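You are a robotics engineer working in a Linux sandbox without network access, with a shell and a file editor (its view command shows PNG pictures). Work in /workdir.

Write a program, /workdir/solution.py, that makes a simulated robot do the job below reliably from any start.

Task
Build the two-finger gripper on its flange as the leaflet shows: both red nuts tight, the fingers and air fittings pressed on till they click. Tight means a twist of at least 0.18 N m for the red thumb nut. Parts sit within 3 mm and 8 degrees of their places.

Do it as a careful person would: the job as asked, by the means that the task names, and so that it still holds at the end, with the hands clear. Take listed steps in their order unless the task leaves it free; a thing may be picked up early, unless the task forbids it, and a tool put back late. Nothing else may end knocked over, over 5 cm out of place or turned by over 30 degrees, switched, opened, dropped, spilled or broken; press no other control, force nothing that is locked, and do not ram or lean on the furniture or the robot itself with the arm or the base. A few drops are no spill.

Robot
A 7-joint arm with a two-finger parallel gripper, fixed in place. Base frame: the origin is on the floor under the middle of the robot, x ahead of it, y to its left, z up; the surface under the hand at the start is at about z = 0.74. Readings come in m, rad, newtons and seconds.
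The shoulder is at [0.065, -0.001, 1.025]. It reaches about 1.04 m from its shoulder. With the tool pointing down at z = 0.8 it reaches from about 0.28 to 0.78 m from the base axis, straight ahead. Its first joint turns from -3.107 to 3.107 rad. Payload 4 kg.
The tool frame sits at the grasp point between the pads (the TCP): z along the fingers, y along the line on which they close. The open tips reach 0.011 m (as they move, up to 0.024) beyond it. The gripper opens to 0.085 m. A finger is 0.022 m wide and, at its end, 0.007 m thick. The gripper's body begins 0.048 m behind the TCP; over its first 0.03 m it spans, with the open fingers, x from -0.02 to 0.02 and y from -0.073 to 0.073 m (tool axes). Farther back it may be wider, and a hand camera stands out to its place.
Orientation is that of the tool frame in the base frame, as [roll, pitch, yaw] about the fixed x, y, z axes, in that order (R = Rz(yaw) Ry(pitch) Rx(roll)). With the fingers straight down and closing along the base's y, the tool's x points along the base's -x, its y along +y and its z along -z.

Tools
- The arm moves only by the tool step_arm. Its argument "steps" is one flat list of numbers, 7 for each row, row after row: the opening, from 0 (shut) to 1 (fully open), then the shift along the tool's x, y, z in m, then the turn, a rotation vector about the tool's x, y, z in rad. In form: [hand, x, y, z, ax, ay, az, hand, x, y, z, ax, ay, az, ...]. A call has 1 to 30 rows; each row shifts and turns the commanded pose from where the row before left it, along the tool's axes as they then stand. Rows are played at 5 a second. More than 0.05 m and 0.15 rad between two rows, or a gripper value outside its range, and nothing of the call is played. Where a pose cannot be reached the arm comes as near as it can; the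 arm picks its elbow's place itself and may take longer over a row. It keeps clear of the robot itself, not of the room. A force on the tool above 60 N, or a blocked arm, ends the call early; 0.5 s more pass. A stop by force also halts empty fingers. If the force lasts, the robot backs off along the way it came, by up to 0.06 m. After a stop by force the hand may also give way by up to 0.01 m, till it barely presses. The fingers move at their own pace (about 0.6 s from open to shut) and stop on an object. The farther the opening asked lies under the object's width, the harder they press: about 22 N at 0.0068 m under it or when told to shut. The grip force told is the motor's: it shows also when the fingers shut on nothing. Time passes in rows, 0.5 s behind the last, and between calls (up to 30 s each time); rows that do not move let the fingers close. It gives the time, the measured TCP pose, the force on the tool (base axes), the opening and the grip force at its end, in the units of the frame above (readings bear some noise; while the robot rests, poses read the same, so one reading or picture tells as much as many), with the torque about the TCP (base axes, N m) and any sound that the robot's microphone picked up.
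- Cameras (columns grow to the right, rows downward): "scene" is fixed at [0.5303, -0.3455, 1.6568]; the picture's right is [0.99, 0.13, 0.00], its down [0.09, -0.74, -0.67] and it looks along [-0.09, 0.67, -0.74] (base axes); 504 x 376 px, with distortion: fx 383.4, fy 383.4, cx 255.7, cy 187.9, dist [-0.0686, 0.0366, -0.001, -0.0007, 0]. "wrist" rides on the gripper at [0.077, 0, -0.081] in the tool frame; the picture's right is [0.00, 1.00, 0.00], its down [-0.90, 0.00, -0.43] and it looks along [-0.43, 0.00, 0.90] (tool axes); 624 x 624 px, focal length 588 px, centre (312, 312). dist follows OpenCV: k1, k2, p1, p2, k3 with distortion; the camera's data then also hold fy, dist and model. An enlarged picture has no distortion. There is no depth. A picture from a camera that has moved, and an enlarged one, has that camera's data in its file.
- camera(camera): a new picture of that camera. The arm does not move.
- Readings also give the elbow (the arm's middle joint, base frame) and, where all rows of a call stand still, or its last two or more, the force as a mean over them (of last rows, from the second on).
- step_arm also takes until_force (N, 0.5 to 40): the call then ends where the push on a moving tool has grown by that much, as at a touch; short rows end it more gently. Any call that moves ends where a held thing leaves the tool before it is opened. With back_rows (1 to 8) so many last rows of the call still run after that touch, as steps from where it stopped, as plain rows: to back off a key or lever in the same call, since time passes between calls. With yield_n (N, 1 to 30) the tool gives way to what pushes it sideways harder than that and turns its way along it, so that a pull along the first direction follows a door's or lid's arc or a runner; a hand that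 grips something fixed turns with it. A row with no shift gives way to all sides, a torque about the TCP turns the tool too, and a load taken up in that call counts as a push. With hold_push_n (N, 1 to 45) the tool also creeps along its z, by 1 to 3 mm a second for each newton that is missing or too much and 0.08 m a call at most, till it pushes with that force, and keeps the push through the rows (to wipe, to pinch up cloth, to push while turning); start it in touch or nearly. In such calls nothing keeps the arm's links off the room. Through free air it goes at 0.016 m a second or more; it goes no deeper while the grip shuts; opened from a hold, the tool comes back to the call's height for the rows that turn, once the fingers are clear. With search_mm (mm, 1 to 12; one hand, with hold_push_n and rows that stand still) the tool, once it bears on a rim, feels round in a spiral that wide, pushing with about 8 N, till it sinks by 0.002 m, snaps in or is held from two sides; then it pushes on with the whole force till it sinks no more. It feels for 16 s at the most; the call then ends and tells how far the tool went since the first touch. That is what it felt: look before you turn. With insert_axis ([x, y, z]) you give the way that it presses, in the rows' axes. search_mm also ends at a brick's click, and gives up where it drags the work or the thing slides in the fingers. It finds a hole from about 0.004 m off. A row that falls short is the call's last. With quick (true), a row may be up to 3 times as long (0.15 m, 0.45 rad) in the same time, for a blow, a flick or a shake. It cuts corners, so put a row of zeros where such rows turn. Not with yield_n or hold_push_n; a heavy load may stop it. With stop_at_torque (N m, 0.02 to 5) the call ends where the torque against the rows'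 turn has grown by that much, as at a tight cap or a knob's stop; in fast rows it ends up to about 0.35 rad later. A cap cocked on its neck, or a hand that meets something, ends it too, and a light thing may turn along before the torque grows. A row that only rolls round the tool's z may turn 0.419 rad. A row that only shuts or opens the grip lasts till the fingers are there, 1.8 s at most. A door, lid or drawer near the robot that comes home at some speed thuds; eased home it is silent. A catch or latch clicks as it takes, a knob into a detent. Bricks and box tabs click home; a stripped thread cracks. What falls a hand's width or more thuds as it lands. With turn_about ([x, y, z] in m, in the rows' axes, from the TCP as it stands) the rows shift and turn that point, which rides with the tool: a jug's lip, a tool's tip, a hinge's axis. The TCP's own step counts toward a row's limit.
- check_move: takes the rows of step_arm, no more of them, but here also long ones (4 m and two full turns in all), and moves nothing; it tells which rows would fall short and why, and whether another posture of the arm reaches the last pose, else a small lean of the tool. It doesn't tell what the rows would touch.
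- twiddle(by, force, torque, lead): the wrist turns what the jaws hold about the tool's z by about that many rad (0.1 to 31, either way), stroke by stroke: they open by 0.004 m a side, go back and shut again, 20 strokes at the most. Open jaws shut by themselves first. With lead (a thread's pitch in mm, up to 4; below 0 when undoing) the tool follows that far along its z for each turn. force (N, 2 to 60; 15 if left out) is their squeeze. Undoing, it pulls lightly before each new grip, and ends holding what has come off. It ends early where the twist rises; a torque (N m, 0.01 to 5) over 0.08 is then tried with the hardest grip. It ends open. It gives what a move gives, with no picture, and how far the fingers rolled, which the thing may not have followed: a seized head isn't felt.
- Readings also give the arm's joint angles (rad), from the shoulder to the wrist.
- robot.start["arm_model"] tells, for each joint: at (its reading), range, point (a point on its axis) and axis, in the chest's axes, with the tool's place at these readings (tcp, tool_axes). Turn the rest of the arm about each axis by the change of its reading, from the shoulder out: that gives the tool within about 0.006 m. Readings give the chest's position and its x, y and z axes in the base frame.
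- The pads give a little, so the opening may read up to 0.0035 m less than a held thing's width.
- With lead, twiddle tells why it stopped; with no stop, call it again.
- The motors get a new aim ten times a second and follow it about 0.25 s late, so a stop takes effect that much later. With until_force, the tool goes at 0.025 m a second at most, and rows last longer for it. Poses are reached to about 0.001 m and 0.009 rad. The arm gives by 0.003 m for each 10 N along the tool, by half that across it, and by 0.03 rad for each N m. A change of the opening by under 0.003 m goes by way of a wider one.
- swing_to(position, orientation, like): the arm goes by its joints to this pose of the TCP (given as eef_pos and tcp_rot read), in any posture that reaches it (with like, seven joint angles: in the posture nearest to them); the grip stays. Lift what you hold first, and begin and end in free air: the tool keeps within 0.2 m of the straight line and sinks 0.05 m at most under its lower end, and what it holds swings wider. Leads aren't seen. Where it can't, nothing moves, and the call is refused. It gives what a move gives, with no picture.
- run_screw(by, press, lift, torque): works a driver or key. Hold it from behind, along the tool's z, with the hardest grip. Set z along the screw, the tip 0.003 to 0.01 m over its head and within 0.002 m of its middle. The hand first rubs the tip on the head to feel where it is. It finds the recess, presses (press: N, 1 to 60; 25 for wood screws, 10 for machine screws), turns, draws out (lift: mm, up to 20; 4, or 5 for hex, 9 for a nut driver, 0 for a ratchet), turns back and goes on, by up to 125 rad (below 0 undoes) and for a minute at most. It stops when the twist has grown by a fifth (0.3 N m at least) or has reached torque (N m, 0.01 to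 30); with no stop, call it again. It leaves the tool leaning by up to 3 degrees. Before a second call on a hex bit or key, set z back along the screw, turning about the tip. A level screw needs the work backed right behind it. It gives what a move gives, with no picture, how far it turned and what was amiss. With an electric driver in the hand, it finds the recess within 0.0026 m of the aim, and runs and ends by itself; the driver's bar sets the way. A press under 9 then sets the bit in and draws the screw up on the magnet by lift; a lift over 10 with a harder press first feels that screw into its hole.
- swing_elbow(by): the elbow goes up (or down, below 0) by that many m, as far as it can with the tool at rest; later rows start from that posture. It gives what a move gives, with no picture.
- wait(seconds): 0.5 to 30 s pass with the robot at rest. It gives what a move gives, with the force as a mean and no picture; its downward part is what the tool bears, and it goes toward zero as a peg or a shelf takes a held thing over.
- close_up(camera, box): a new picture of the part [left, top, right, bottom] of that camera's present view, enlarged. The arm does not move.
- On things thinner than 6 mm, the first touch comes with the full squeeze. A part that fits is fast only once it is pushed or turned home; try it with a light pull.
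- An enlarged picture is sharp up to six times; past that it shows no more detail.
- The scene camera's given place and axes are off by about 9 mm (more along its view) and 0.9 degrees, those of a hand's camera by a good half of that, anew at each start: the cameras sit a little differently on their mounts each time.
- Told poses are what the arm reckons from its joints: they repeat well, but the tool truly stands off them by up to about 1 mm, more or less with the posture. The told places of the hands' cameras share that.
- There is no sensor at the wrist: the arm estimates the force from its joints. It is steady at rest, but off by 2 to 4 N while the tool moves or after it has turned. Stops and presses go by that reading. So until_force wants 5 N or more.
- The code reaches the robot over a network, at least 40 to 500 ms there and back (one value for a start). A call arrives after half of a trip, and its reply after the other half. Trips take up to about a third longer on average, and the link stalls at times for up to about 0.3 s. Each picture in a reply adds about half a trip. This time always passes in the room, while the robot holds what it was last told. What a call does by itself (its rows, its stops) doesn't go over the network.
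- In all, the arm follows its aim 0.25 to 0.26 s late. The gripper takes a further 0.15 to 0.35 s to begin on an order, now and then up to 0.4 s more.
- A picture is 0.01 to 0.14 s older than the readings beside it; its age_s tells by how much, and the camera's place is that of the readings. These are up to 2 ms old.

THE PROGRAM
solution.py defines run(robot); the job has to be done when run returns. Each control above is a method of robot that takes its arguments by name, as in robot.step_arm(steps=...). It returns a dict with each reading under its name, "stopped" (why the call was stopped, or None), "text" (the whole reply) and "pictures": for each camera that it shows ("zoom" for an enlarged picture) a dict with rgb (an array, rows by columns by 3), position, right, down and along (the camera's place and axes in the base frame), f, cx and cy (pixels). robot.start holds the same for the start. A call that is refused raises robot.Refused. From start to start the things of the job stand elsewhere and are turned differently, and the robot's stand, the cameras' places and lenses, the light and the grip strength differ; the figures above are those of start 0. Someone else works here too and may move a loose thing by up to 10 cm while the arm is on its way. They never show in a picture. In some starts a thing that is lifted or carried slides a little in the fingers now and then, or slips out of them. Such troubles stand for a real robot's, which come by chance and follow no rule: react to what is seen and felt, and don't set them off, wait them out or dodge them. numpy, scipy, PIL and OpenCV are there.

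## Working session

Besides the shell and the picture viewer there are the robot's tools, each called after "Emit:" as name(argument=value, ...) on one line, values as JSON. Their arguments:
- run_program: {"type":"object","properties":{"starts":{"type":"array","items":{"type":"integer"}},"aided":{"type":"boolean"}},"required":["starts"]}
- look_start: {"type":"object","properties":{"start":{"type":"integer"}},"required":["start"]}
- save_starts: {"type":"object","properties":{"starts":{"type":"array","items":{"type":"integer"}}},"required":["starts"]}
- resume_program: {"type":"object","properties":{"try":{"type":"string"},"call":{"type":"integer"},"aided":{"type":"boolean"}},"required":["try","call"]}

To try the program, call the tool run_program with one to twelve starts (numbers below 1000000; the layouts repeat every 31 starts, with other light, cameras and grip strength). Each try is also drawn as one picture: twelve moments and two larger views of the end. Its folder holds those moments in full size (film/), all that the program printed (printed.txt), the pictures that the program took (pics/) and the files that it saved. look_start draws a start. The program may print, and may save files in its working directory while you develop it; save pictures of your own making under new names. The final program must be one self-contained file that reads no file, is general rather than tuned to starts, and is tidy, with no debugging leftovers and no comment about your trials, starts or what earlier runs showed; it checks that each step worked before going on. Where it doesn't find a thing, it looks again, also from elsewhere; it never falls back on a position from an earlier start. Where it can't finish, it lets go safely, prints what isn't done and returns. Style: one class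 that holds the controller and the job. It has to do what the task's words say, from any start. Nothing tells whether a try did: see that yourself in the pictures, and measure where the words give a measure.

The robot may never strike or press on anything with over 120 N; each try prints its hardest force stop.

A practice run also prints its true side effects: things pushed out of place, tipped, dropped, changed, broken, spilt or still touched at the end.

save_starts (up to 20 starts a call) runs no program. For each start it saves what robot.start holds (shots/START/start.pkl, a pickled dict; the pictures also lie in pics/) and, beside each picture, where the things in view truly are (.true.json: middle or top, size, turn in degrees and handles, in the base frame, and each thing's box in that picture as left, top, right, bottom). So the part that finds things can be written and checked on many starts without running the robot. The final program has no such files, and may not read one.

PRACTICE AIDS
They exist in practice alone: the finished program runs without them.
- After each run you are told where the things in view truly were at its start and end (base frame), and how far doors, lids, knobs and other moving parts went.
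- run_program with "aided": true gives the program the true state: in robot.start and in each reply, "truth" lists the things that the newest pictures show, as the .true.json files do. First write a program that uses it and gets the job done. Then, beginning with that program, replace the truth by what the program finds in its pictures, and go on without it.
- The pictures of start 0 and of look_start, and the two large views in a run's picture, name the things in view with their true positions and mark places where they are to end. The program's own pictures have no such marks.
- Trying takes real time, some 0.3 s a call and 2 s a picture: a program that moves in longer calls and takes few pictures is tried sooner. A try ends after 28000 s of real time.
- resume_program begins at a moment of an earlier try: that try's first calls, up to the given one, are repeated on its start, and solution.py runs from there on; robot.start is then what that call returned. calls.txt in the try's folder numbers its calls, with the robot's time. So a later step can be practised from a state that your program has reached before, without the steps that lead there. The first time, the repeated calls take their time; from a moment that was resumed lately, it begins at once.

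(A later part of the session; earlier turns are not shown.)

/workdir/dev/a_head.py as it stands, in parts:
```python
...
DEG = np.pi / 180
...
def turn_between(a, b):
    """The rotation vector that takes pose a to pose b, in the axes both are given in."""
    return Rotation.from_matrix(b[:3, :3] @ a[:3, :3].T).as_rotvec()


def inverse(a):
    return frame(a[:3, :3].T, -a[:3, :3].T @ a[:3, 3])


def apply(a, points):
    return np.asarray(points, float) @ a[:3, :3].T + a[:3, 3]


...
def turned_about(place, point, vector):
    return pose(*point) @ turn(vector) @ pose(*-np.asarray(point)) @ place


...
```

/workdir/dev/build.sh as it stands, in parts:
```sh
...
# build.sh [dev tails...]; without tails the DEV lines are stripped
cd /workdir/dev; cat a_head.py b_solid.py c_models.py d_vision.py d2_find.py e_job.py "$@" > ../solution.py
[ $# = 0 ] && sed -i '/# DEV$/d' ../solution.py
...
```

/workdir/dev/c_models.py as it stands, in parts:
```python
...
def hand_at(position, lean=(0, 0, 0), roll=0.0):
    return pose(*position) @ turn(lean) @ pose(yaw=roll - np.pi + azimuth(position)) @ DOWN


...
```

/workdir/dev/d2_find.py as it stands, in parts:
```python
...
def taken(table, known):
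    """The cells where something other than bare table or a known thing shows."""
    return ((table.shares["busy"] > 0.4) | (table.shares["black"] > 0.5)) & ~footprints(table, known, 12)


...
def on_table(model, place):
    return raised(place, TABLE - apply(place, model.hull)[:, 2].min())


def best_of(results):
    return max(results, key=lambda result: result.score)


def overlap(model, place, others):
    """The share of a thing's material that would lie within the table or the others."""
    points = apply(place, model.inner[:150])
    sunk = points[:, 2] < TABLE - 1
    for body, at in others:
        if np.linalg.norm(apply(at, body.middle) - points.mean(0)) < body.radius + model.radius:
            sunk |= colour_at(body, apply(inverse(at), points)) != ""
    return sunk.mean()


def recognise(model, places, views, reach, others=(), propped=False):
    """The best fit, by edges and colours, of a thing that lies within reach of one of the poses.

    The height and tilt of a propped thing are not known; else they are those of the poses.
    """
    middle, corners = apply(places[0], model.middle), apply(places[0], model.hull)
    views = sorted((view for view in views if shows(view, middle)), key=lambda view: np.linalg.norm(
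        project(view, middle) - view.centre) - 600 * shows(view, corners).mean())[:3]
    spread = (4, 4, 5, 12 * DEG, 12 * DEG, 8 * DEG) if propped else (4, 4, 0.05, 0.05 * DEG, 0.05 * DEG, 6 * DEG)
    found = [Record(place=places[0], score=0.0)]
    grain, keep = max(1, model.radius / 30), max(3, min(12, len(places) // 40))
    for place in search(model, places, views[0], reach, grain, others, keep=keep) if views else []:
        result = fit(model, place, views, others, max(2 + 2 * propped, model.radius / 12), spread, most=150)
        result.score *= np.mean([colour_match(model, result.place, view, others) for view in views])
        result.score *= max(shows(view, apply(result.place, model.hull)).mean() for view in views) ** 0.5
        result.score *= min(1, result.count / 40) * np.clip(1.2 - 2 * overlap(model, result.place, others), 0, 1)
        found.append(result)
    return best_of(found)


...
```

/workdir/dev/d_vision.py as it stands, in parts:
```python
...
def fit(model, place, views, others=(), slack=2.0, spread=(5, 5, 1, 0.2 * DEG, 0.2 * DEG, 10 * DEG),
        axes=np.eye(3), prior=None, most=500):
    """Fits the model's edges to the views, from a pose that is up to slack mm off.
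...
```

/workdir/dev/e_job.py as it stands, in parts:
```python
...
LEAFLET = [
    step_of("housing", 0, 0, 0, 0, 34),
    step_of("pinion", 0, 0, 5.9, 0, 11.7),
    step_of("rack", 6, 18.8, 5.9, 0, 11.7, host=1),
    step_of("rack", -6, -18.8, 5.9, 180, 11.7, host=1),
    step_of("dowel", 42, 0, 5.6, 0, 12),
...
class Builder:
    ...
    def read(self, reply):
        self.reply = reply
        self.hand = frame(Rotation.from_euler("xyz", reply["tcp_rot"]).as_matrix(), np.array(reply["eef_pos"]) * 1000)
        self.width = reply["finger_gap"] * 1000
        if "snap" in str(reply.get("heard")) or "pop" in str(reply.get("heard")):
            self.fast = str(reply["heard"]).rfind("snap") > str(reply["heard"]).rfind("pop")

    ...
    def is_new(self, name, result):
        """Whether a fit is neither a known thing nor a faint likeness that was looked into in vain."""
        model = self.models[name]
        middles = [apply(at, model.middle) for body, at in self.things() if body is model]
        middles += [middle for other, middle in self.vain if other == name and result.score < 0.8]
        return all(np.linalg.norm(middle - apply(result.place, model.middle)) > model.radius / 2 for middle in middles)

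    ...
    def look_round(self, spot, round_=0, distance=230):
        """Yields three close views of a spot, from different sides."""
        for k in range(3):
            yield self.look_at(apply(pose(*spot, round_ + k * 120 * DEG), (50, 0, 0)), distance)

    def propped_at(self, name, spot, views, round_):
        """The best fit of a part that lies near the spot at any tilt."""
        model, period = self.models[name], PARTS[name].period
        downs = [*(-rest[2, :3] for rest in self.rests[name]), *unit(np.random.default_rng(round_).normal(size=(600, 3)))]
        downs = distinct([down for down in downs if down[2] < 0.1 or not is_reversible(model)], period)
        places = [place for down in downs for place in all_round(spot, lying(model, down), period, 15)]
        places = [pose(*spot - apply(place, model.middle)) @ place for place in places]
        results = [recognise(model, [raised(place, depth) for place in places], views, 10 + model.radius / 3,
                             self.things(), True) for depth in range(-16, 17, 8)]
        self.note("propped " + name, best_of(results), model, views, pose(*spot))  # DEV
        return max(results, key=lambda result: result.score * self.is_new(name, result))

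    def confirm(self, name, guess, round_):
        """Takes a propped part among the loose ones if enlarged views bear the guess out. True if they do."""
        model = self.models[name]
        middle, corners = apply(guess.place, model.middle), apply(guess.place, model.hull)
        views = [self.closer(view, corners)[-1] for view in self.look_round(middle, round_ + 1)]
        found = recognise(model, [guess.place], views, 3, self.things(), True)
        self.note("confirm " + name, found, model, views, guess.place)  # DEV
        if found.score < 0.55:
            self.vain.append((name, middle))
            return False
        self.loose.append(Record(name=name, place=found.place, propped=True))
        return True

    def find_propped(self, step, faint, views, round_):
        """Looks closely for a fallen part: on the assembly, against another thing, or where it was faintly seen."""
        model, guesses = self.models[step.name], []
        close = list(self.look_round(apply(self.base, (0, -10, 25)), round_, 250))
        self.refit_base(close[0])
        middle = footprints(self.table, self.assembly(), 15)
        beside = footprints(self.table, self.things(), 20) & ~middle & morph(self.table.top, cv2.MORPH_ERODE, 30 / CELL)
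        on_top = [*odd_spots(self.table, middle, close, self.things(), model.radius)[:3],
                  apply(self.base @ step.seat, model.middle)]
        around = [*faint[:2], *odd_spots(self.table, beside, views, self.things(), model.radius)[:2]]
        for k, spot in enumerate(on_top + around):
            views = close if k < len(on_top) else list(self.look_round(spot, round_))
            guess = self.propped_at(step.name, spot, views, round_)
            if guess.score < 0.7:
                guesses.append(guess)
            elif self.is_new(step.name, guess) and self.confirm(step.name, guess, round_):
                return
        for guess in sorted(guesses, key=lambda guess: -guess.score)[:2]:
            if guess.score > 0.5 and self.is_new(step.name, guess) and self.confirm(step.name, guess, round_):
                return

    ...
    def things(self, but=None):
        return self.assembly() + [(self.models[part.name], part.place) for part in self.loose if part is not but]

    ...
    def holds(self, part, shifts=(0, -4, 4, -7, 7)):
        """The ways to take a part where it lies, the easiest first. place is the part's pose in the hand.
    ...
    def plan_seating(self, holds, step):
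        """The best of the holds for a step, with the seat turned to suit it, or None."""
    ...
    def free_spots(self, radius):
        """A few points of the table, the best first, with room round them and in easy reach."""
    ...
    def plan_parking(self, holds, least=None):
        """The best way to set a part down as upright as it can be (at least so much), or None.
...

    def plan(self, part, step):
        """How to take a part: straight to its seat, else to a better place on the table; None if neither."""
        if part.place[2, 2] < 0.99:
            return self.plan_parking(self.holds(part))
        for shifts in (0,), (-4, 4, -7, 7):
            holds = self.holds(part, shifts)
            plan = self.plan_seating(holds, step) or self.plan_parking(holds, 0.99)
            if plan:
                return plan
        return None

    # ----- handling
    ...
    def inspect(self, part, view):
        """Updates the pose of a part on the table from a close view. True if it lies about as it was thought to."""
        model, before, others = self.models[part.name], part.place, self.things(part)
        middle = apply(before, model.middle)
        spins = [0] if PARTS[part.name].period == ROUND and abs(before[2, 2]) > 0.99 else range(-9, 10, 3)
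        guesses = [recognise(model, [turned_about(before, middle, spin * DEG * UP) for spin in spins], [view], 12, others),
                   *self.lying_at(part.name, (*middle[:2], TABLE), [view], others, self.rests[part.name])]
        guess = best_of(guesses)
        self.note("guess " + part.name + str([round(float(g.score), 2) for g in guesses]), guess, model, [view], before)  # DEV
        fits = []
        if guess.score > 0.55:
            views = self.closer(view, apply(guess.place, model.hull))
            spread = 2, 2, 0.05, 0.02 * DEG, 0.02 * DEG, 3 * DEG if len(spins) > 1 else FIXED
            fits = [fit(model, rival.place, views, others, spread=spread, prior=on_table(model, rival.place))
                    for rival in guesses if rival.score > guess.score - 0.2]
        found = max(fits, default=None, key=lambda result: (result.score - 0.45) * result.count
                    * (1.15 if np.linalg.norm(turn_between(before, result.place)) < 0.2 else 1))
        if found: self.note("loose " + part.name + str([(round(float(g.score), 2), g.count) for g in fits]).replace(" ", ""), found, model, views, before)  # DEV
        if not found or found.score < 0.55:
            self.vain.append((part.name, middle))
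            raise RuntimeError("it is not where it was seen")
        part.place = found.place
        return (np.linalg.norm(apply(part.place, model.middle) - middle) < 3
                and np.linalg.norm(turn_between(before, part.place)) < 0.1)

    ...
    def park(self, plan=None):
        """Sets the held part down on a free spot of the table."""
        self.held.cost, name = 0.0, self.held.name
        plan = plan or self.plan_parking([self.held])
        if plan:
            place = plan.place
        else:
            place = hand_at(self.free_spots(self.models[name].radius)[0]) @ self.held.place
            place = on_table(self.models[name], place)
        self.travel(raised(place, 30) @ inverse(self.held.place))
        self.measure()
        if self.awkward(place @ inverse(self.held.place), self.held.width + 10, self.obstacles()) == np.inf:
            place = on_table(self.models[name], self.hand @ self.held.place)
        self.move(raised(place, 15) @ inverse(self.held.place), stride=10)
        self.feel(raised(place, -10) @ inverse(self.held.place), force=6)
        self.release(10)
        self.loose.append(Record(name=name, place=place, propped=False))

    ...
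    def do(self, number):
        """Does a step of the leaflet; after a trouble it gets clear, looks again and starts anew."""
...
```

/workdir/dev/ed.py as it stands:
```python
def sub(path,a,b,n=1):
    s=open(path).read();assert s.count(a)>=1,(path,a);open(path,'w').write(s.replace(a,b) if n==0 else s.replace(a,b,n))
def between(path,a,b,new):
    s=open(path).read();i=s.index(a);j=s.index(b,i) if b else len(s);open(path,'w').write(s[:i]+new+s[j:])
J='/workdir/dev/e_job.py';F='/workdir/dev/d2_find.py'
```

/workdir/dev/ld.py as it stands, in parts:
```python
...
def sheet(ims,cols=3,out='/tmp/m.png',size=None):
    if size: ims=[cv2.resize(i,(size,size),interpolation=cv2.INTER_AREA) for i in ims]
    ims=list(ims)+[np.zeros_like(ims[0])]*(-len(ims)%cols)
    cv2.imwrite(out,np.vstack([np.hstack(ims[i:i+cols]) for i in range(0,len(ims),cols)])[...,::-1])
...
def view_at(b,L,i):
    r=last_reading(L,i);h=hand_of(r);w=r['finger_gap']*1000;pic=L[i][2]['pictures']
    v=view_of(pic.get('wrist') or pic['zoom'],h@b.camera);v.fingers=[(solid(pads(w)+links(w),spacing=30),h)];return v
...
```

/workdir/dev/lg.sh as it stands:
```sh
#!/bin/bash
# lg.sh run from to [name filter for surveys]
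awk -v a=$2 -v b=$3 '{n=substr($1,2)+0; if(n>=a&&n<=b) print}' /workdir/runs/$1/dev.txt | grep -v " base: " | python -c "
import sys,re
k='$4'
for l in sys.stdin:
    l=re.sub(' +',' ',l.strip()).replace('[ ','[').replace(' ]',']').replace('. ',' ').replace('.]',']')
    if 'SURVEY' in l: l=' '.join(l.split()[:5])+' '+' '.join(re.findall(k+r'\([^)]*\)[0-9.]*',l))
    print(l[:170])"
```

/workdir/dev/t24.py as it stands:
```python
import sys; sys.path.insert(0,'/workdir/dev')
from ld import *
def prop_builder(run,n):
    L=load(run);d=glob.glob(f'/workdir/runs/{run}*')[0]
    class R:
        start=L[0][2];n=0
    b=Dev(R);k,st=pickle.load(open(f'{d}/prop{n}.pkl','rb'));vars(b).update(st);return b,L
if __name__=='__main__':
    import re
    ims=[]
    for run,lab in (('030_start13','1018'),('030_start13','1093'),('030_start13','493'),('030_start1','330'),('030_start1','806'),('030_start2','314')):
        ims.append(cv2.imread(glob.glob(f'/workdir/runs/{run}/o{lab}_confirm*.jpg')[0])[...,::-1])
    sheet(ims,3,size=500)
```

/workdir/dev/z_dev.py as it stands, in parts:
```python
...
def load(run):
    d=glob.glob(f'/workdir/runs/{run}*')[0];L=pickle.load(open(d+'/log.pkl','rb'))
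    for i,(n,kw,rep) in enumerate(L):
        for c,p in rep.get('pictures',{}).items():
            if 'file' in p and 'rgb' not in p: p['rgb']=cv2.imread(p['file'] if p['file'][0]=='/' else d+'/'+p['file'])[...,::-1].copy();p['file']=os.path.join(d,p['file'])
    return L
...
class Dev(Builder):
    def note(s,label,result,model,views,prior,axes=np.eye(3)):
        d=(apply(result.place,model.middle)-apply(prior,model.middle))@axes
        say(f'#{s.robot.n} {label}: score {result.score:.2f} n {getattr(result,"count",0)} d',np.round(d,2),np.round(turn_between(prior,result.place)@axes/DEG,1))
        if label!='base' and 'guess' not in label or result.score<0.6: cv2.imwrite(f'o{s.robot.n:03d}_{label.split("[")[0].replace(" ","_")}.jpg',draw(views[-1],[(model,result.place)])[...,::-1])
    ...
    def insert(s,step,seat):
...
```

```bash
cd /tmp/w; sed -i "s#glob.glob(f'/workdir/runs/{run}\*')\[0\]#sorted(glob.glob(f'/workdir/runs/{run}*'))[0]#" /workdir/dev/z_dev.py /workdir/dev/ld.py /workdir/dev/t24.py; /workdir/dev/lg.sh 030_start6 490 760 finger; cat > t.py <<'E'
import sys; sys.path.insert(0,'/workdir/dev')
from ld import *
d='/workdir/runs/030_start6/'
L=load('030_start6')
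ims=[cv2.imread(glob.glob(d+f'o{n}_confirm*.jpg')[0])[...,::-1] for n in (523,614)]
for n in (614,717):
    I=[i for i in range(n+1) if i<len(L) and L[i][0]=='camera'][-2:]
    ims+=[L[i][2]['pictures']['wrist']['rgb'] for i in I]
sheet(ims,3,size=560)
E
python t.py
```

```text
#502 FIND PROPPED faint []
#511 propped finger: score 0.39 n 294 d [-9.52 -16.91 -14.99] [58.1 158.9 -5.1]
#511 propped finger: score 0.02 n 185 d [0.57 4.06 -20.02] [0 -80 -74.5]
#511 propped finger: score 0.02 n 114 d [0.5 5.54 -22.37] [-105.8 62.1 86.3]
#511 propped finger: score 0.83 n 561 d [-17.21 -19.2 -26.17] [-0.3 -0.1 -43.5]
#523 confirm finger: score 0.80 n 658 d [-0.15 -0.1 0.9] [0.2 0.1 -0.4]
#523 SURVEY 1 cpu 99 finger(452,175)0.87 finger(367,336 PROPPED z783)
#527 built rack: score 0.83 n 842 d [0.03 0.14 0.01] [0.1 -0.1 0.5]
#527 PLAN finger t 1190.6 at [367 336 783] up 1.00 cost 0.0/13.6 gap 25.9 pt (0, 0, 27) lean 0/0 roll 4/3
#532 picked gap 15.9 force 29.5
#537 held finger: score 0.76 n 1258 d [0.93 -0.05 0.04] [-0.1 -0.1 -0.3]
#538 built rack: score 0.97 n 200 d [0.11 0.5 -0.04] [-0.1 0 0.6]
#540 t 1210.8 heard snap stop None gap 15.9 at [384 346 830] F [-0.4, -0.6, 6.6]
#540 INSERT finger aside [0 0] height -0.25 clicked True shift [0.49 0.54] off [-0.11 -0.52] F [-0.4, -0.6, 6.6]
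#545 built finger: score 0.81 n 1240 d [0.08 -0.21 -0.5] [-0.4 0.1 -0.3]
#549 built rack: score 0.73 n 788 d [0.1 0.66 0] [-0 0.1 -0.1]
#549 PLAN finger t 1220.4 at [452 175 740] up 1.00 cost 0.1/0.2 gap 25.9 pt (0, 0, 27) lean 0/0 roll 28/-3
#552 guess finger[0.85, 0.85, 0.17, 0.17, 0.25, 0.33, 0.17]: score 0.85 n 164 d [-0.1 -0.13 -0] [0 -0 0.5]
#553 loose finger[(0.85,1110),(0.85,1110)]: score 0.85 n 1110 d [0.01 -0.11 0.01] [0 0 1.2]
#556 picked gap 15.9 force 30.3
#559 FORCED DROP finger assembly [324 396 898]
#561 RECOVER
#593 FIND PROPPED faint [[885 58 757]]
#602 propped finger: score 0.90 n 451 d [4.22 -0.47 -19.45] [73.8 -129.1 66.6]
#614 confirm finger: score 0.91 n 453 d [-0.01 -0.12 -0.24] [-0 0.1 0.2]
#614 SURVEY 1 cpu 38 finger(331,369 up-0.6 PROPPED z807)
#618 built rack: score 0.37 n 786 d [0.12 0 0] [-0.1 0 -0.3]
#618 PLAN finger none [331 369 807]
#618 RECOVER
#651 FIND PROPPED faint []
#660 propped finger: score 0.87 n 448 d [4.23 -0.18 -20.01] [73.8 -129.4 66.5]
#672 confirm finger: score 0.89 n 452 d [0.17 -0.23 0.25] [-0.3 0.3 0.1]
#672 SURVEY 2 cpu 39 finger(331,369 up-0.6 PROPPED z807)
#676 built rack: score 0.33 n 786 d [0.08 0.14 0] [-0.1 0.1 -0.2]
#676 PLAN finger none [331 369 807]
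#676 RECOVER
#708 FIND PROPPED faint []
#717 propped finger: score 0.45 n 474 d [4.79 -8.42 -10.57] [122.9 -35.1 29]
#717 propped finger: score 0.10 n 323 d [-7.63 8.2 -14.52] [92.1 11.7 42.8]
#717 propped finger: score 0.00 n 0 d [0 -9.3 -40.5] [0 0 0]
#717 propped finger: score 0.27 n 300 d [-12.29 -17.55 -55.87] [139.2 105.8 15.5]
#727 propped finger: score 0.07 n 403 d [-13.61 -18.55 -3.32] [-68.6 145.5 -61]
#736 propped finger: score 0.19 n 572 d [-24.66 -19.63 -18.17] [22.5 22.9 52.3]
#736 SURVEY 3 cpu 140 
#740 built rack: score 0.34 n 786 d [0.12 0.09 0] [-0.1 0 -0.3]
#740 RECOVER
```

View /tmp/m.png

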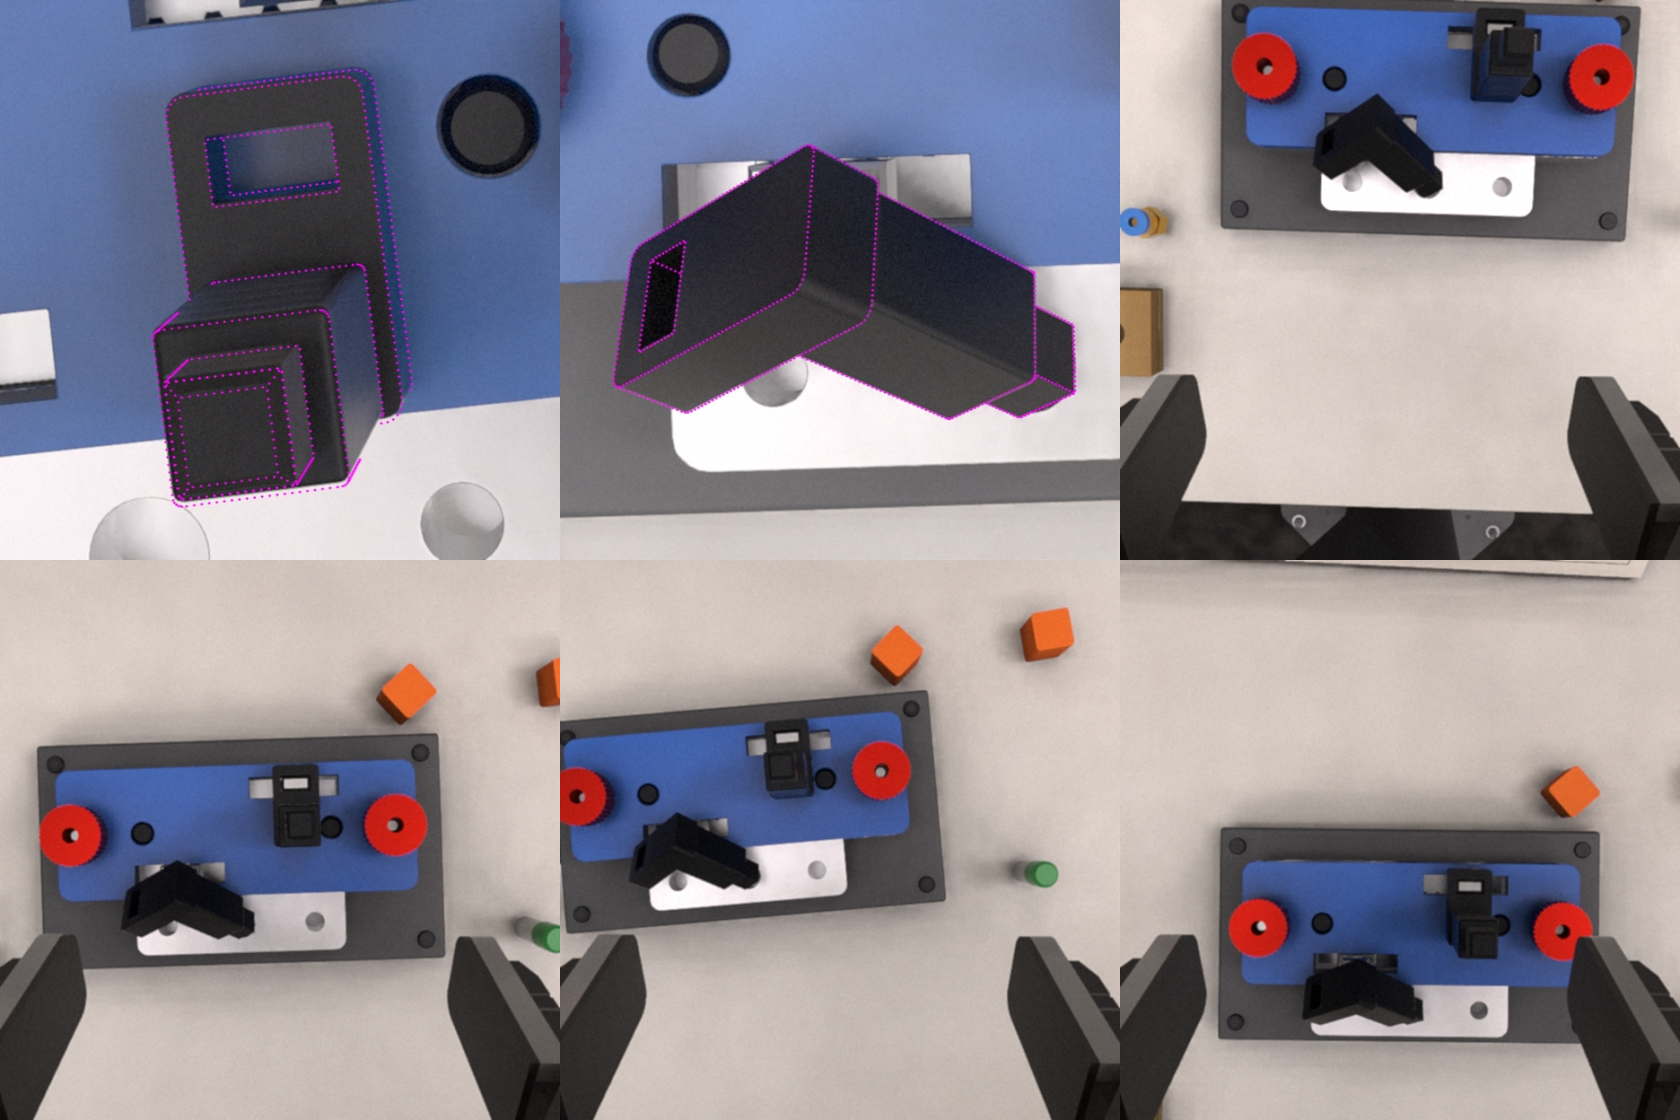

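```bash
cd /tmp/w; cat > t.py <<'E'
import sys; sys.path.insert(0,'/workdir/dev')
from t24 import *
b,L=prop_builder('030_start6',651)
b.table=pickle.load(open('/workdir/runs/030_start6/table.pkl','rb'));b.free=b.table.top&~taken(b.table,b.things())
I=[i for i in range(673) if L[i][0]=='camera'][-3:]
views=[view_at(b,L,i) for i in I]
g=b.propped_at('finger',np.array([335,360,790.]),views,1);print(g.score,g.place)
part=Record(name='finger',place=g.place,propped=True);b.loose.append(part)
H=b.holds(part);print(len(H),[round(h.cost) for h in H[:10]])
print(np.degrees(np.arcsin(g.place[2,:3])))
pickle.dump(part,open('/tmp/w/part6.pkl','wb'))
E
python t.py
```

```text
0.8919817556706157 [[ -0.55  -0.82   0.13 330.85]
 [ -0.58   0.27  -0.76 369.  ]
 [  0.6   -0.5   -0.63 806.45]
 [  0.     0.     0.     1.  ]]
2 [50, 50]
[ 36.53 -29.81 -39.15]
```

```bash
cd /workdir/dev; cp e_job.py e_job_v4.py; python - <<'E'
from ed import *
sub(F,'''def overlap(model''','''def likeliest(results, bias=lambda result: 1):
    """Of the fits that score about as well as the best, the one that accounts for the most edges."""
    best = best_of(results)
    return max((result for result in results if result.score > max(0.55, best.score - 0.2)), default=best,
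               key=lambda result: (result.score - 0.45) * result.count * bias(result))


def overlap(model''')
sub(F,'''        found.append(result)
    return best_of(found)''','''        found.append(result)
    return likeliest(found) if propped else best_of(found)''')
sub(J,'''        return max(results, key=lambda result: result.score * self.is_new(name, result))
''','''        return likeliest([result for result in results if self.is_new(name, result)] or results)
''')
between(J,'''    def confirm(self''','''    def find_propped''','''    def confirm(self, name, guess, round_):
        """Takes a propped part among the loose ones if views from all round bear the guess out. True if they do.

        A part may look much the same from several sides, so it is also tried turned by quarters.
        """
        model, others = self.models[name], self.things()
        middle = apply(guess.place, model.middle)
        views = list(self.look_round(middle, round_ + 1))
        turns = [quarters * 90 * DEG * axis for axis in guess.place[:3, :2].T for quarters in range(4)][1:]
        found = likeliest([recognise(model, [turned_about(guess.place, middle, vector)], views, 4, others, True)
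                           for vector in turns])
        self.note("confirm " + name, found, model, views, guess.place)  # DEV
        if found.score < 0.65:
            self.vain.append((name, middle))
            return False
        place = fit(model, found.place, views, others, spread=(2, 2, 2, 5 * DEG, 5 * DEG, 5 * DEG)).place
        self.loose.append(Record(name=name, place=place, propped=True))
        return True

''')
sub(J,'''        found = max(fits, default=None, key=lambda result: (result.score - 0.45) * result.count
                    * (1.15 if np.linalg.norm(turn_between(before, result.place)) < 0.2 else 1))
''','''        found = fits and likeliest(fits, lambda result: 1 + 0.15 * (angle_between(before, result.place) < 0.2))
''')
sub('a_head.py','''def inverse(a):''','''def angle_between(a, b):
    return np.linalg.norm(turn_between(a, b))


def inverse(a):''')
import re
for f in (J,'c_models.py'):
    s=open(f).read()
    s=re.sub(r'np\.linalg\.norm\(turn_between\(([^()]*)\)\)',r'angle_between(\1)',s)
    open(f,'w').write(s)
sub(J,'''        if part.place[2, 2] < 0.99:
            return self.plan_parking(self.holds(part))
        for shifts in (0,), (-4, 4, -7, 7):
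            holds = self.holds(part, shifts)
            plan = self.plan_seating(holds, step) or self.plan_parking(holds, 0.99)
            if plan:
                return plan
        return None
''','''        upright = part.place[2, 2] > 0.99
        for shifts in [(0,), (-4, 4, -7, 7)] if upright else [(0, -4, 4, -7, 7)]:
            holds = self.holds(part, shifts)
            plan = self.plan_seating(holds, step) or self.plan_parking(holds, 0.99) if upright else self.plan_parking(holds)
            if plan:
                return plan
        holds = self.holds(part) if part.propped else []
        return self.plan_dropping(holds[0]) if holds else None
''')
sub(J,'''    def plan(self, part, step):''','''    def plan_dropping(self, hold):
        """The plan to set a part down on a free spot just as it hangs in the hand."""
        model = self.models[hold.name]
        place = on_table(model, hand_at(self.free_spots(model.radius)[0]) @ hold.place)
        return Record(cost=hold.cost, hold=hold, seat=None, place=place)

    def plan(self, part, step):''')
sub(J,'''        plan = plan or self.plan_parking([self.held])
        if plan:
            place = plan.place
        else:
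            place = hand_at(self.free_spots(self.models[name].radius)[0]) @ self.held.place
            place = on_table(self.models[name], place)
''','''        place = (plan or self.plan_parking([self.held]) or self.plan_dropping(self.held)).place
''')
E
grep -n "angle_between" *.py | grep -v _v | head -20; grep -n "def holds" -A3 e_job.py
```

```text
a_head.py:43:def angle_between(a, b):
c_models.py:139:    if angle_between(start, goal) < 0.5:
c_models.py:146:        if all(angle_between(a, b) < 0.14 for a, b in zip(path, path[1:])):
e_job.py:127:        short = np.linalg.norm(self.hand[:3, 3] - self.aim[:3, 3]) + 50 * angle_between(self.hand, self.aim)
e_job.py:194:        if np.linalg.norm(goal[:2, 3] - self.aim[:2, 3]) < 15 and angle_between(self.aim, goal) < 0.15:
e_job.py:556:        found = fits and likeliest(fits, lambda result: 1 + 0.15 * (angle_between(before, result.place) < 0.2))
e_job.py:563:                and angle_between(before, part.place) < 0.1)
e_job.py:568:        if np.linalg.norm(goal[:2, 3] - self.aim[:2, 3]) > 15 or angle_between(self.aim, goal) > 0.15:
411:    def holds(self, part, shifts=(0, -4, 4, -7, 7)):
412-        """The ways to take a part where it lies, the easiest first. place is the part's pose in the hand.
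413-
414-        The pinch lies 5 mm behind the ends of the pads, less where the ground is in the way, and
```

```bash
cd /workdir/dev; python - <<'E'
from ed import *
between(J,'''        upright = part.place[2, 2] > 0.99
''','''    # ----- handling''','''        for shifts in ((0,), (-4, 4, -7, 7)) if part.place[2, 2] > 0.99 else ():
            holds = self.holds(part, shifts)
            plan = self.plan_seating(holds, step) or self.plan_parking(holds, 0.99)
            if plan:
                return plan
        holds = self.holds(part)
        return self.plan_parking(holds) or (self.plan_dropping(holds[0]) if holds and part.propped else None)

''')
E
cat > /workdir/dev/t25.py <<'E'
import sys; sys.path.insert(0,'/workdir/dev')
from t24 import *
import re
run=sys.argv[1]
txt=open(f'/workdir/runs/{run}/dev.txt').read().splitlines()
props=sorted(int(re.findall(r'prop(\d+)',f)[0]) for f in glob.glob(f'/workdir/runs/{run}/prop*.pkl'))
L=load(run)
class R:
    start=L[0][2];n=0
b=Dev(R);b.table=pickle.load(open(f'/workdir/runs/{run}/table.pkl','rb'))
done=set()
for l in txt:
    m=re.match(r'#(\d+) confirm (\w+): score ([\d.]+)',l)
    if not m: continue
    n,name=int(m[1]),m[2]
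    if n>=len(L): break
    p=max(q for q in props if q<n)
    if p in done: continue
    done.add(p)
    k,st=pickle.load(open(f'/workdir/runs/{run}/prop{p}.pkl','rb'));vars(b).update(st);b.vain=[]
    close=[view_at(b,L,i) for i in [i for i in range(p,n) if L[i][0]=='camera'][:3]]
    conf=[view_at(b,L,i) for i in [i for i in range(n+1) if L[i][0]=='camera'][-3:]]
    seq=[close]+[conf]*9
    b.look_round=lambda *a:seq.pop(0)
    R.n=n;t=time.process_time();nl=len(b.loose);b.free=b.table.top&~taken(b.table,b.things())
    b.find_propped(LEAFLET[len(b.built)],[],close,1)
    if len(b.loose)>nl:
        q=b.loose[-1];pl=b.plan(q,LEAFLET[len(b.built)])
        print(n,name,m[3],np.round(q.place[:3,3],1),f'up {q.place[2,2]:.2f} cpu {time.process_time()-t:.0f}','plan',pl and (round(pl.cost),pl.seat is not None),flush=True)
    else: print(n,name,'none',flush=True)
E
cd /tmp/w; for r in 030_start13 030_start1 030_start2 030_start6; do (mkdir -p /tmp/w/$r; cd /tmp/w/$r; rm -f *; OMP_NUM_THREADS=1 python /workdir/dev/t25.py $r > /tmp/w/$r.txt 2>&1 &) ; done; sleep 240; tail -n 30 /tmp/w/030_*.txt; grep -h confirm /tmp/w/030_*/dev.txt | cut -c1-60
```

```text
==> /tmp/w/030_start1.txt <==
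Traceback (most recent call last):
  File "/workdir/dev/t25.py", line 26, in <module>
    b.find_propped(LEAFLET[len(b.built)],[],close,1)
    ~~~~~~~~~~~~~~^^^^^^^^^^^^^^^^^^^^^^^^^^^^^^^^^^
  File "<string>", line 72, in find_propped
_pickle.PicklingError: Can't pickle <function <lambda> at 0x7f4fdc719d00>: attribute lookup <lambda> on __main__ failed

==> /tmp/w/030_start13.txt <==
Traceback (most recent call last):
  File "/workdir/dev/t25.py", line 26, in <module>
    b.find_propped(LEAFLET[len(b.built)],[],close,1)
    ~~~~~~~~~~~~~~^^^^^^^^^^^^^^^^^^^^^^^^^^^^^^^^^^
  File "<string>", line 72, in find_propped
_pickle.PicklingError: Can't pickle <function <lambda> at 0x7f83d9a0ce00>: attribute lookup <lambda> on __main__ failed

==> /tmp/w/030_start2.txt <==
Traceback (most recent call last):
  File "/workdir/dev/t25.py", line 26, in <module>
    b.find_propped(LEAFLET[len(b.built)],[],close,1)
    ~~~~~~~~~~~~~~^^^^^^^^^^^^^^^^^^^^^^^^^^^^^^^^^^
  File "<string>", line 72, in find_propped
_pickle.PicklingError: Can't pickle <function <lambda> at 0x7f8687971bc0>: attribute lookup <lambda> on __main__ failed

==> /tmp/w/030_start6.txt <==
Traceback (most recent call last):
  File "/workdir/dev/t25.py", line 26, in <module>
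    b.find_propped(LEAFLET[len(b.built)],[],close,1)
    ~~~~~~~~~~~~~~^^^^^^^^^^^^^^^^^^^^^^^^^^^^^^^^^^
  File "<string>", line 72, in find_propped
_pickle.PicklingError: Can't pickle <function <lambda> at 0x7f8679f144a0>: attribute lookup <lambda> on __main__ failedgrep: /tmp/w/030_*/dev.txt: No such file or directory
```

```bash
cd /tmp/w; sed -i 's/b.find_propped(LEAFLET/Builder.find_propped(b,LEAFLET/' /workdir/dev/t25.py; for r in 030_start13 030_start1 030_start2 030_start6; do (mkdir -p /tmp/w/$r; cd /tmp/w/$r; rm -f *; OMP_NUM_THREADS=1 python /workdir/dev/t25.py $r > /tmp/w/$r.txt 2>&1 ) & done; wait; tail -n 30 /tmp/w/030_*.txt; grep -h confirm /tmp/w/030_*/dev.txt | cut -c1-60
```

```text
==> /tmp/w/030_start1.txt <==
147 rack 0.89 [406.  361.5 773.2] up 1.00 cpu 30 plan (1, False)
330 nut 0.45 [384.6 320.7 780.8] up 1.00 cpu 6 plan (1, True)
723 tip 0.69 [404.4 313.8 796.4] up 1.00 cpu 15 plan (1, True)
806 tip 0.52 [334.9 336.7 791.4] up -1.00 cpu 14 plan (4, False)
878 tip 0.64 [335.  336.6 791.3] up -1.00 cpu 15 plan (4, False)

==> /tmp/w/030_start13.txt <==
146 rack 0.76 [502.1 180.2 769.9] up -0.04 cpu 117 plan (5, False)
280 dowel 0.62 [564.4 294.6 777.3] up 0.02 cpu 5 plan (28, False)
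410 dowel 0.55 [446.6 349.5 760.1] up 0.03 cpu 4 plan (32, False)
493 dowel 0.47 [465.2 342.5 761.2] up 0.01 cpu 4 plan (44, False)
565 dowel 0.64 [464.8 342.6 761.3] up -0.02 cpu 4 plan (55, False)
1018 finger 0.04 [503.8 380.2 797. ] up 1.00 cpu 50 plan (1, True)
1093 finger 0.22 [503.8 380.1 797. ] up 1.00 cpu 26 plan (1, True)
1169 finger 0.24 [503.5 380.2 795.6] up 1.00 cpu 25 plan (1, True)

==> /tmp/w/030_start2.txt <==
197 dowel none
314 nut 0.55 [426.4 278.  783. ] up 1.00 cpu 6 plan (3, True)
424 nut 0.72 [408.5 272.9 787.1] up -0.00 cpu 17 plan (11, False)
555 finger 0.83 [406.8 294.1 792.4] up -0.29 cpu 105 plan (4, False)

==> /tmp/w/030_start6.txt <==
128 pinion 0.59 [356.1 356.9 779.6] up -0.60 cpu 6 plan None
294 dowel 0.76 [338.1 399.3 775.6] up 0.29 cpu 5 plan (34, False)
523 finger 0.80 [367.2 336.5 782.3] up 1.00 cpu 34 plan (13, True)
614 finger 0.91 [330.7 369.  806.3] up -0.63 cpu 33 plan (50, False)
672 finger 0.89 [330.8 369.  806.5] up -0.63 cpu 30 plan (49, False)
#147 confirm rack: score 0.88 n 591 d [-0.94  0.22  0.74] [ 
#330 confirm nut: score 0.82 n 452 d [ 0.18  0.19 -0.1 ] [ 1
#723 confirm tip: score 0.97 n 421 d [-0.01 -0.08  0.24] [-0
#806 confirm tip: score 0.87 n 653 d [-0.22  0.14  0.42] [ 1
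#878 confirm tip: score 0.89 n 648 d [ 0.08  0.06 -0.11] [ 0
#146 confirm rack: score 0.71 n 76 d [ 3.51 -8.99  1.3 ] [15
#280 confirm dowel: score 0.86 n 578 d [ 0.1  -0.19 -1.8 ] [
#410 confirm dowel: score 0.93 n 562 d [ 0.19 -0.2  -0.25] [
#493 confirm dowel: score 0.92 n 581 d [ 0.44 -0.35  1.61] [
#565 confirm dowel: score 0.92 n 554 d [-0.34 -0.04 -0.86] [
#1018 confirm finger: score 0.89 n 621 d [ 0.38 -0.17  1.09]
#1093 confirm finger: score 0.85 n 643 d [ 0.   -0.64  1.44]
#1169 confirm finger: score 0.85 n 608 d [ 0.11 -0.1   0.05]
#197 confirm dowel: score 0.63 n 568 d [ 0.41  0.88 -1.78] [
#314 confirm nut: score 0.83 n 446 d [0.04 0.52 0.9 ] [ 4.2 
#424 confirm nut: score 0.93 n 549 d [ 0.11 -0.03 -0.44] [-3
#555 confirm finger: score 0.90 n 463 d [ 0.4   0.32 -0.34] 
#128 confirm pinion: score 0.86 n 442 d [0.16 0.09 0.75] [-3
#294 confirm dowel: score 0.84 n 564 d [ 0.14  0.15 -0.06] [
#523 confirm finger: score 0.86 n 647 d [ 0.03 -0.1   0.12] 
#614 confirm finger: score 0.87 n 453 d [-0.03 -0.1  -0.57] 
#672 confirm finger: score 0.89 n 452 d [ 0.11 -0.05  0.25] 
```

```bash
cd /tmp/w; head -12 030_start13/dev.txt | cut -c1-110; /workdir/dev/lg.sh 030_start13 125 175 rack; /workdir/dev/lg.sh 030_start6 107 150 pinion; /workdir/dev/lg.sh 030_start2 176 220 dowel; python - <<'E'
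import sys; sys.path.insert(0,'/workdir/dev')
from ld import *
fs=['/workdir/runs/030_start13/o146_confirm_rack.jpg','/tmp/w/030_start13/o146_confirm_rack.jpg','/workdir/runs/030_start6/o128_confirm_pinion.jpg','/tmp/w/030_start6/o128_confirm_pinion.jpg','/workdir/runs/030_start2/o197_confirm_dowel.jpg','/tmp/w/030_start2/o197_confirm_dowel.jpg']
sheet([cv2.imread(f)[...,::-1] for f in fs],3,size=600)
E
```

```text
#146 base: score 0.93 n 1095 d [-0.4   0.52  0.05] [0. 0. 0.]
#146 propped rack: score 0.56 n 331 d [7.98 9.79 4.67] [-52.6  92.9  13.9]
#146 propped rack: score 0.47 n 90 d [ 13.57  15.55 -29.09] [134.3  44.9 -36.6]
#146 propped rack: score 0.51 n 213 d [ 6.71 -9.13 -3.97] [ 97.  -45.7 -27.8]
#146 propped rack: score 0.39 n 360 d [ 19.31   5.17 -14.58] [ 92.  -40.2 -34.3]
#146 propped rack: score 0.66 n 165 d [ 4.88 23.29  6.27] [-49.4 -54.3 -54.9]
#146 propped rack: score 0.00 n 0 d [  0.     1.99 -30.75] [0. 0. 0.]
#146 confirm rack: score 0.71 n 76 d [ 3.51 -8.99  1.3 ] [155.5  53.7 -29.8]
#280 base: score 0.95 n 1002 d [-0.33  0.33  0.04] [ 0. -0.  0.]
#280 propped dowel: score 0.89 n 569 d [ 0.26 -5.03 -4.47] [ 51.6  78.5 -46.3]
#280 confirm dowel: score 0.86 n 578 d [ 0.1  -0.19 -1.8 ] [-158.7  -81.    13.5]
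#410 base: score 0.96 n 959 d [ 0.19 -0.16 -0.06] [-0. -0. -0.]
#125 FIND PROPPED faint []
#134 propped rack: score 0.95 n 588 d [-12.8 13.6 -8.89] [-0.5 -1.1 -44.5]
#146 confirm rack: score 0.76 n 651 d [0.23 0.54 0.88] [-0.5 2.1 0.1]
#146 SURVEY 1 cpu 33 rack(507,149)0.94 rack(563,286 PROPPED z774)
#146 PLAN rack t 249.4 at [563 286 774] up 1.00 cost 1.1/1.5 gap 70 pt (0, 0, 6.5) lean 0/2 roll 19/13 PARK
#151 picked gap 60.0 force 22.0
#156 held rack: score 0.91 n 854 d [0.27 -0.02 0.11] [0.1 1.2 -0.1]
#160 PLAN rack t 276.9 at [475 516 740] up 1.00 cost 0.3/8.0 gap 18 pt (20, 0, 18) lean 0/0 roll -76/-75
#164 guess rack[0.94, 0.94, 0.41, 0.48]: score 0.94 n 159 d [0.94 0.49 -0] [-0 -0 0.1]
#165 loose rack[(0.93,1072),(0.93,1072)]: score 0.93 n 1072 d [0.93 0.56 0] [-0 -0 -0.1]
#168 picked gap 8.0 force 21.5
#173 held rack: score 0.92 n 590 d [-0.4 0.05 0.27] [-0.3 -0 0.1]
#174 built pinion: score 0.83 n 274 d [0.06 -0.04 0.05] [-0.4 0 0]
#107 FIND PROPPED faint []
#116 propped pinion: score 0.87 n 430 d [4.17 3.2 4.02] [15.3 -51 5.8]
#128 confirm pinion: score 0.59 n 460 d [0.08 0.05 0.8] [-0.2 2.4 0.2]
#128 SURVEY 1 cpu 14 pinion(364,360 up0.6 PROPPED z773)
#128 PLAN pinion t 199.8 at [364 360 773] up 0.63 cost 13.2/25.0 gap 36.5 pt (0, 0, 10.5) lean 0/51 roll 156/103 PARK
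#133 picked gap 26.4 force 30.2
#138 held pinion: score 0.87 n 988 d [0.09 -0.07 0.06] [0.3 -2.5 0.3]
#142 PLAN pinion t 229.1 at [257 499 740] up 1.00 cost 0.1/13.3 gap 36.5 pt (0, 0, 10.5) lean 0/0 roll 12/15
#145 guess pinion[0.91, 0.87, 0.42]: score 0.91 n 167 d [-0.18 0.3 -0] [0 -0 0.1]
#146 loose pinion[(0.85,1138),(0.83,1102)]: score 0.85 n 1138 d [-0.16 0.23 0.01] [0 -0 0.2]
#149 picked gap 26.4 force 29.3
#176 FIND PROPPED faint []
#185 propped dowel: score 0.83 n 403 d [1.31 -0.23 0.2] [-0.5 -0.7 1.7]
#197 confirm dowel: score 0.72 n 582 d [-0.06 0.29 -0.92] [0.5 0.6 -2.5]
#197 SURVEY 1 cpu 11 dowel(306,245)0.78 dowel(439,265 PROPPED z773)
#197 PLAN dowel t 290.3 at [439 265 773] up 1.00 cost 0.3/15.3 gap 20 pt (0, 0, 15.5) lean 0/0 roll 28/-5
#202 picked gap 10.0 force 36.8
#207 held dowel: score 0.75 n 592 d [-0.51 -0.01 -0.29] [0.2 0.4 0]
#209 INSERT dowel aside [0 0] height 1.65 clicked False shift [0 0] off [0.14 0.04] F [-0.9, -0.6, 2.3]
#214 built dowel: score 0.91 n 432 d [0.1 0.24 0.03] [0.3 -0 -0]
#214 PLAN dowel t 316.3 at [306 245 740] up 1.00 cost 0.0/14.8 gap 20 pt (0, 0, 15.5) lean 0/0 roll -4/16
#217 guess dowel[0.9, 0.91, 0.47]: score 0.91 n 215 d [-0.09 0.11 -0] [0 0 2.5]
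#218 loose dowel[(0.94,612),(0.94,604)]: score 0.94 n 612 d [-0.15 0.14 0] [-0 0 5.3]
```

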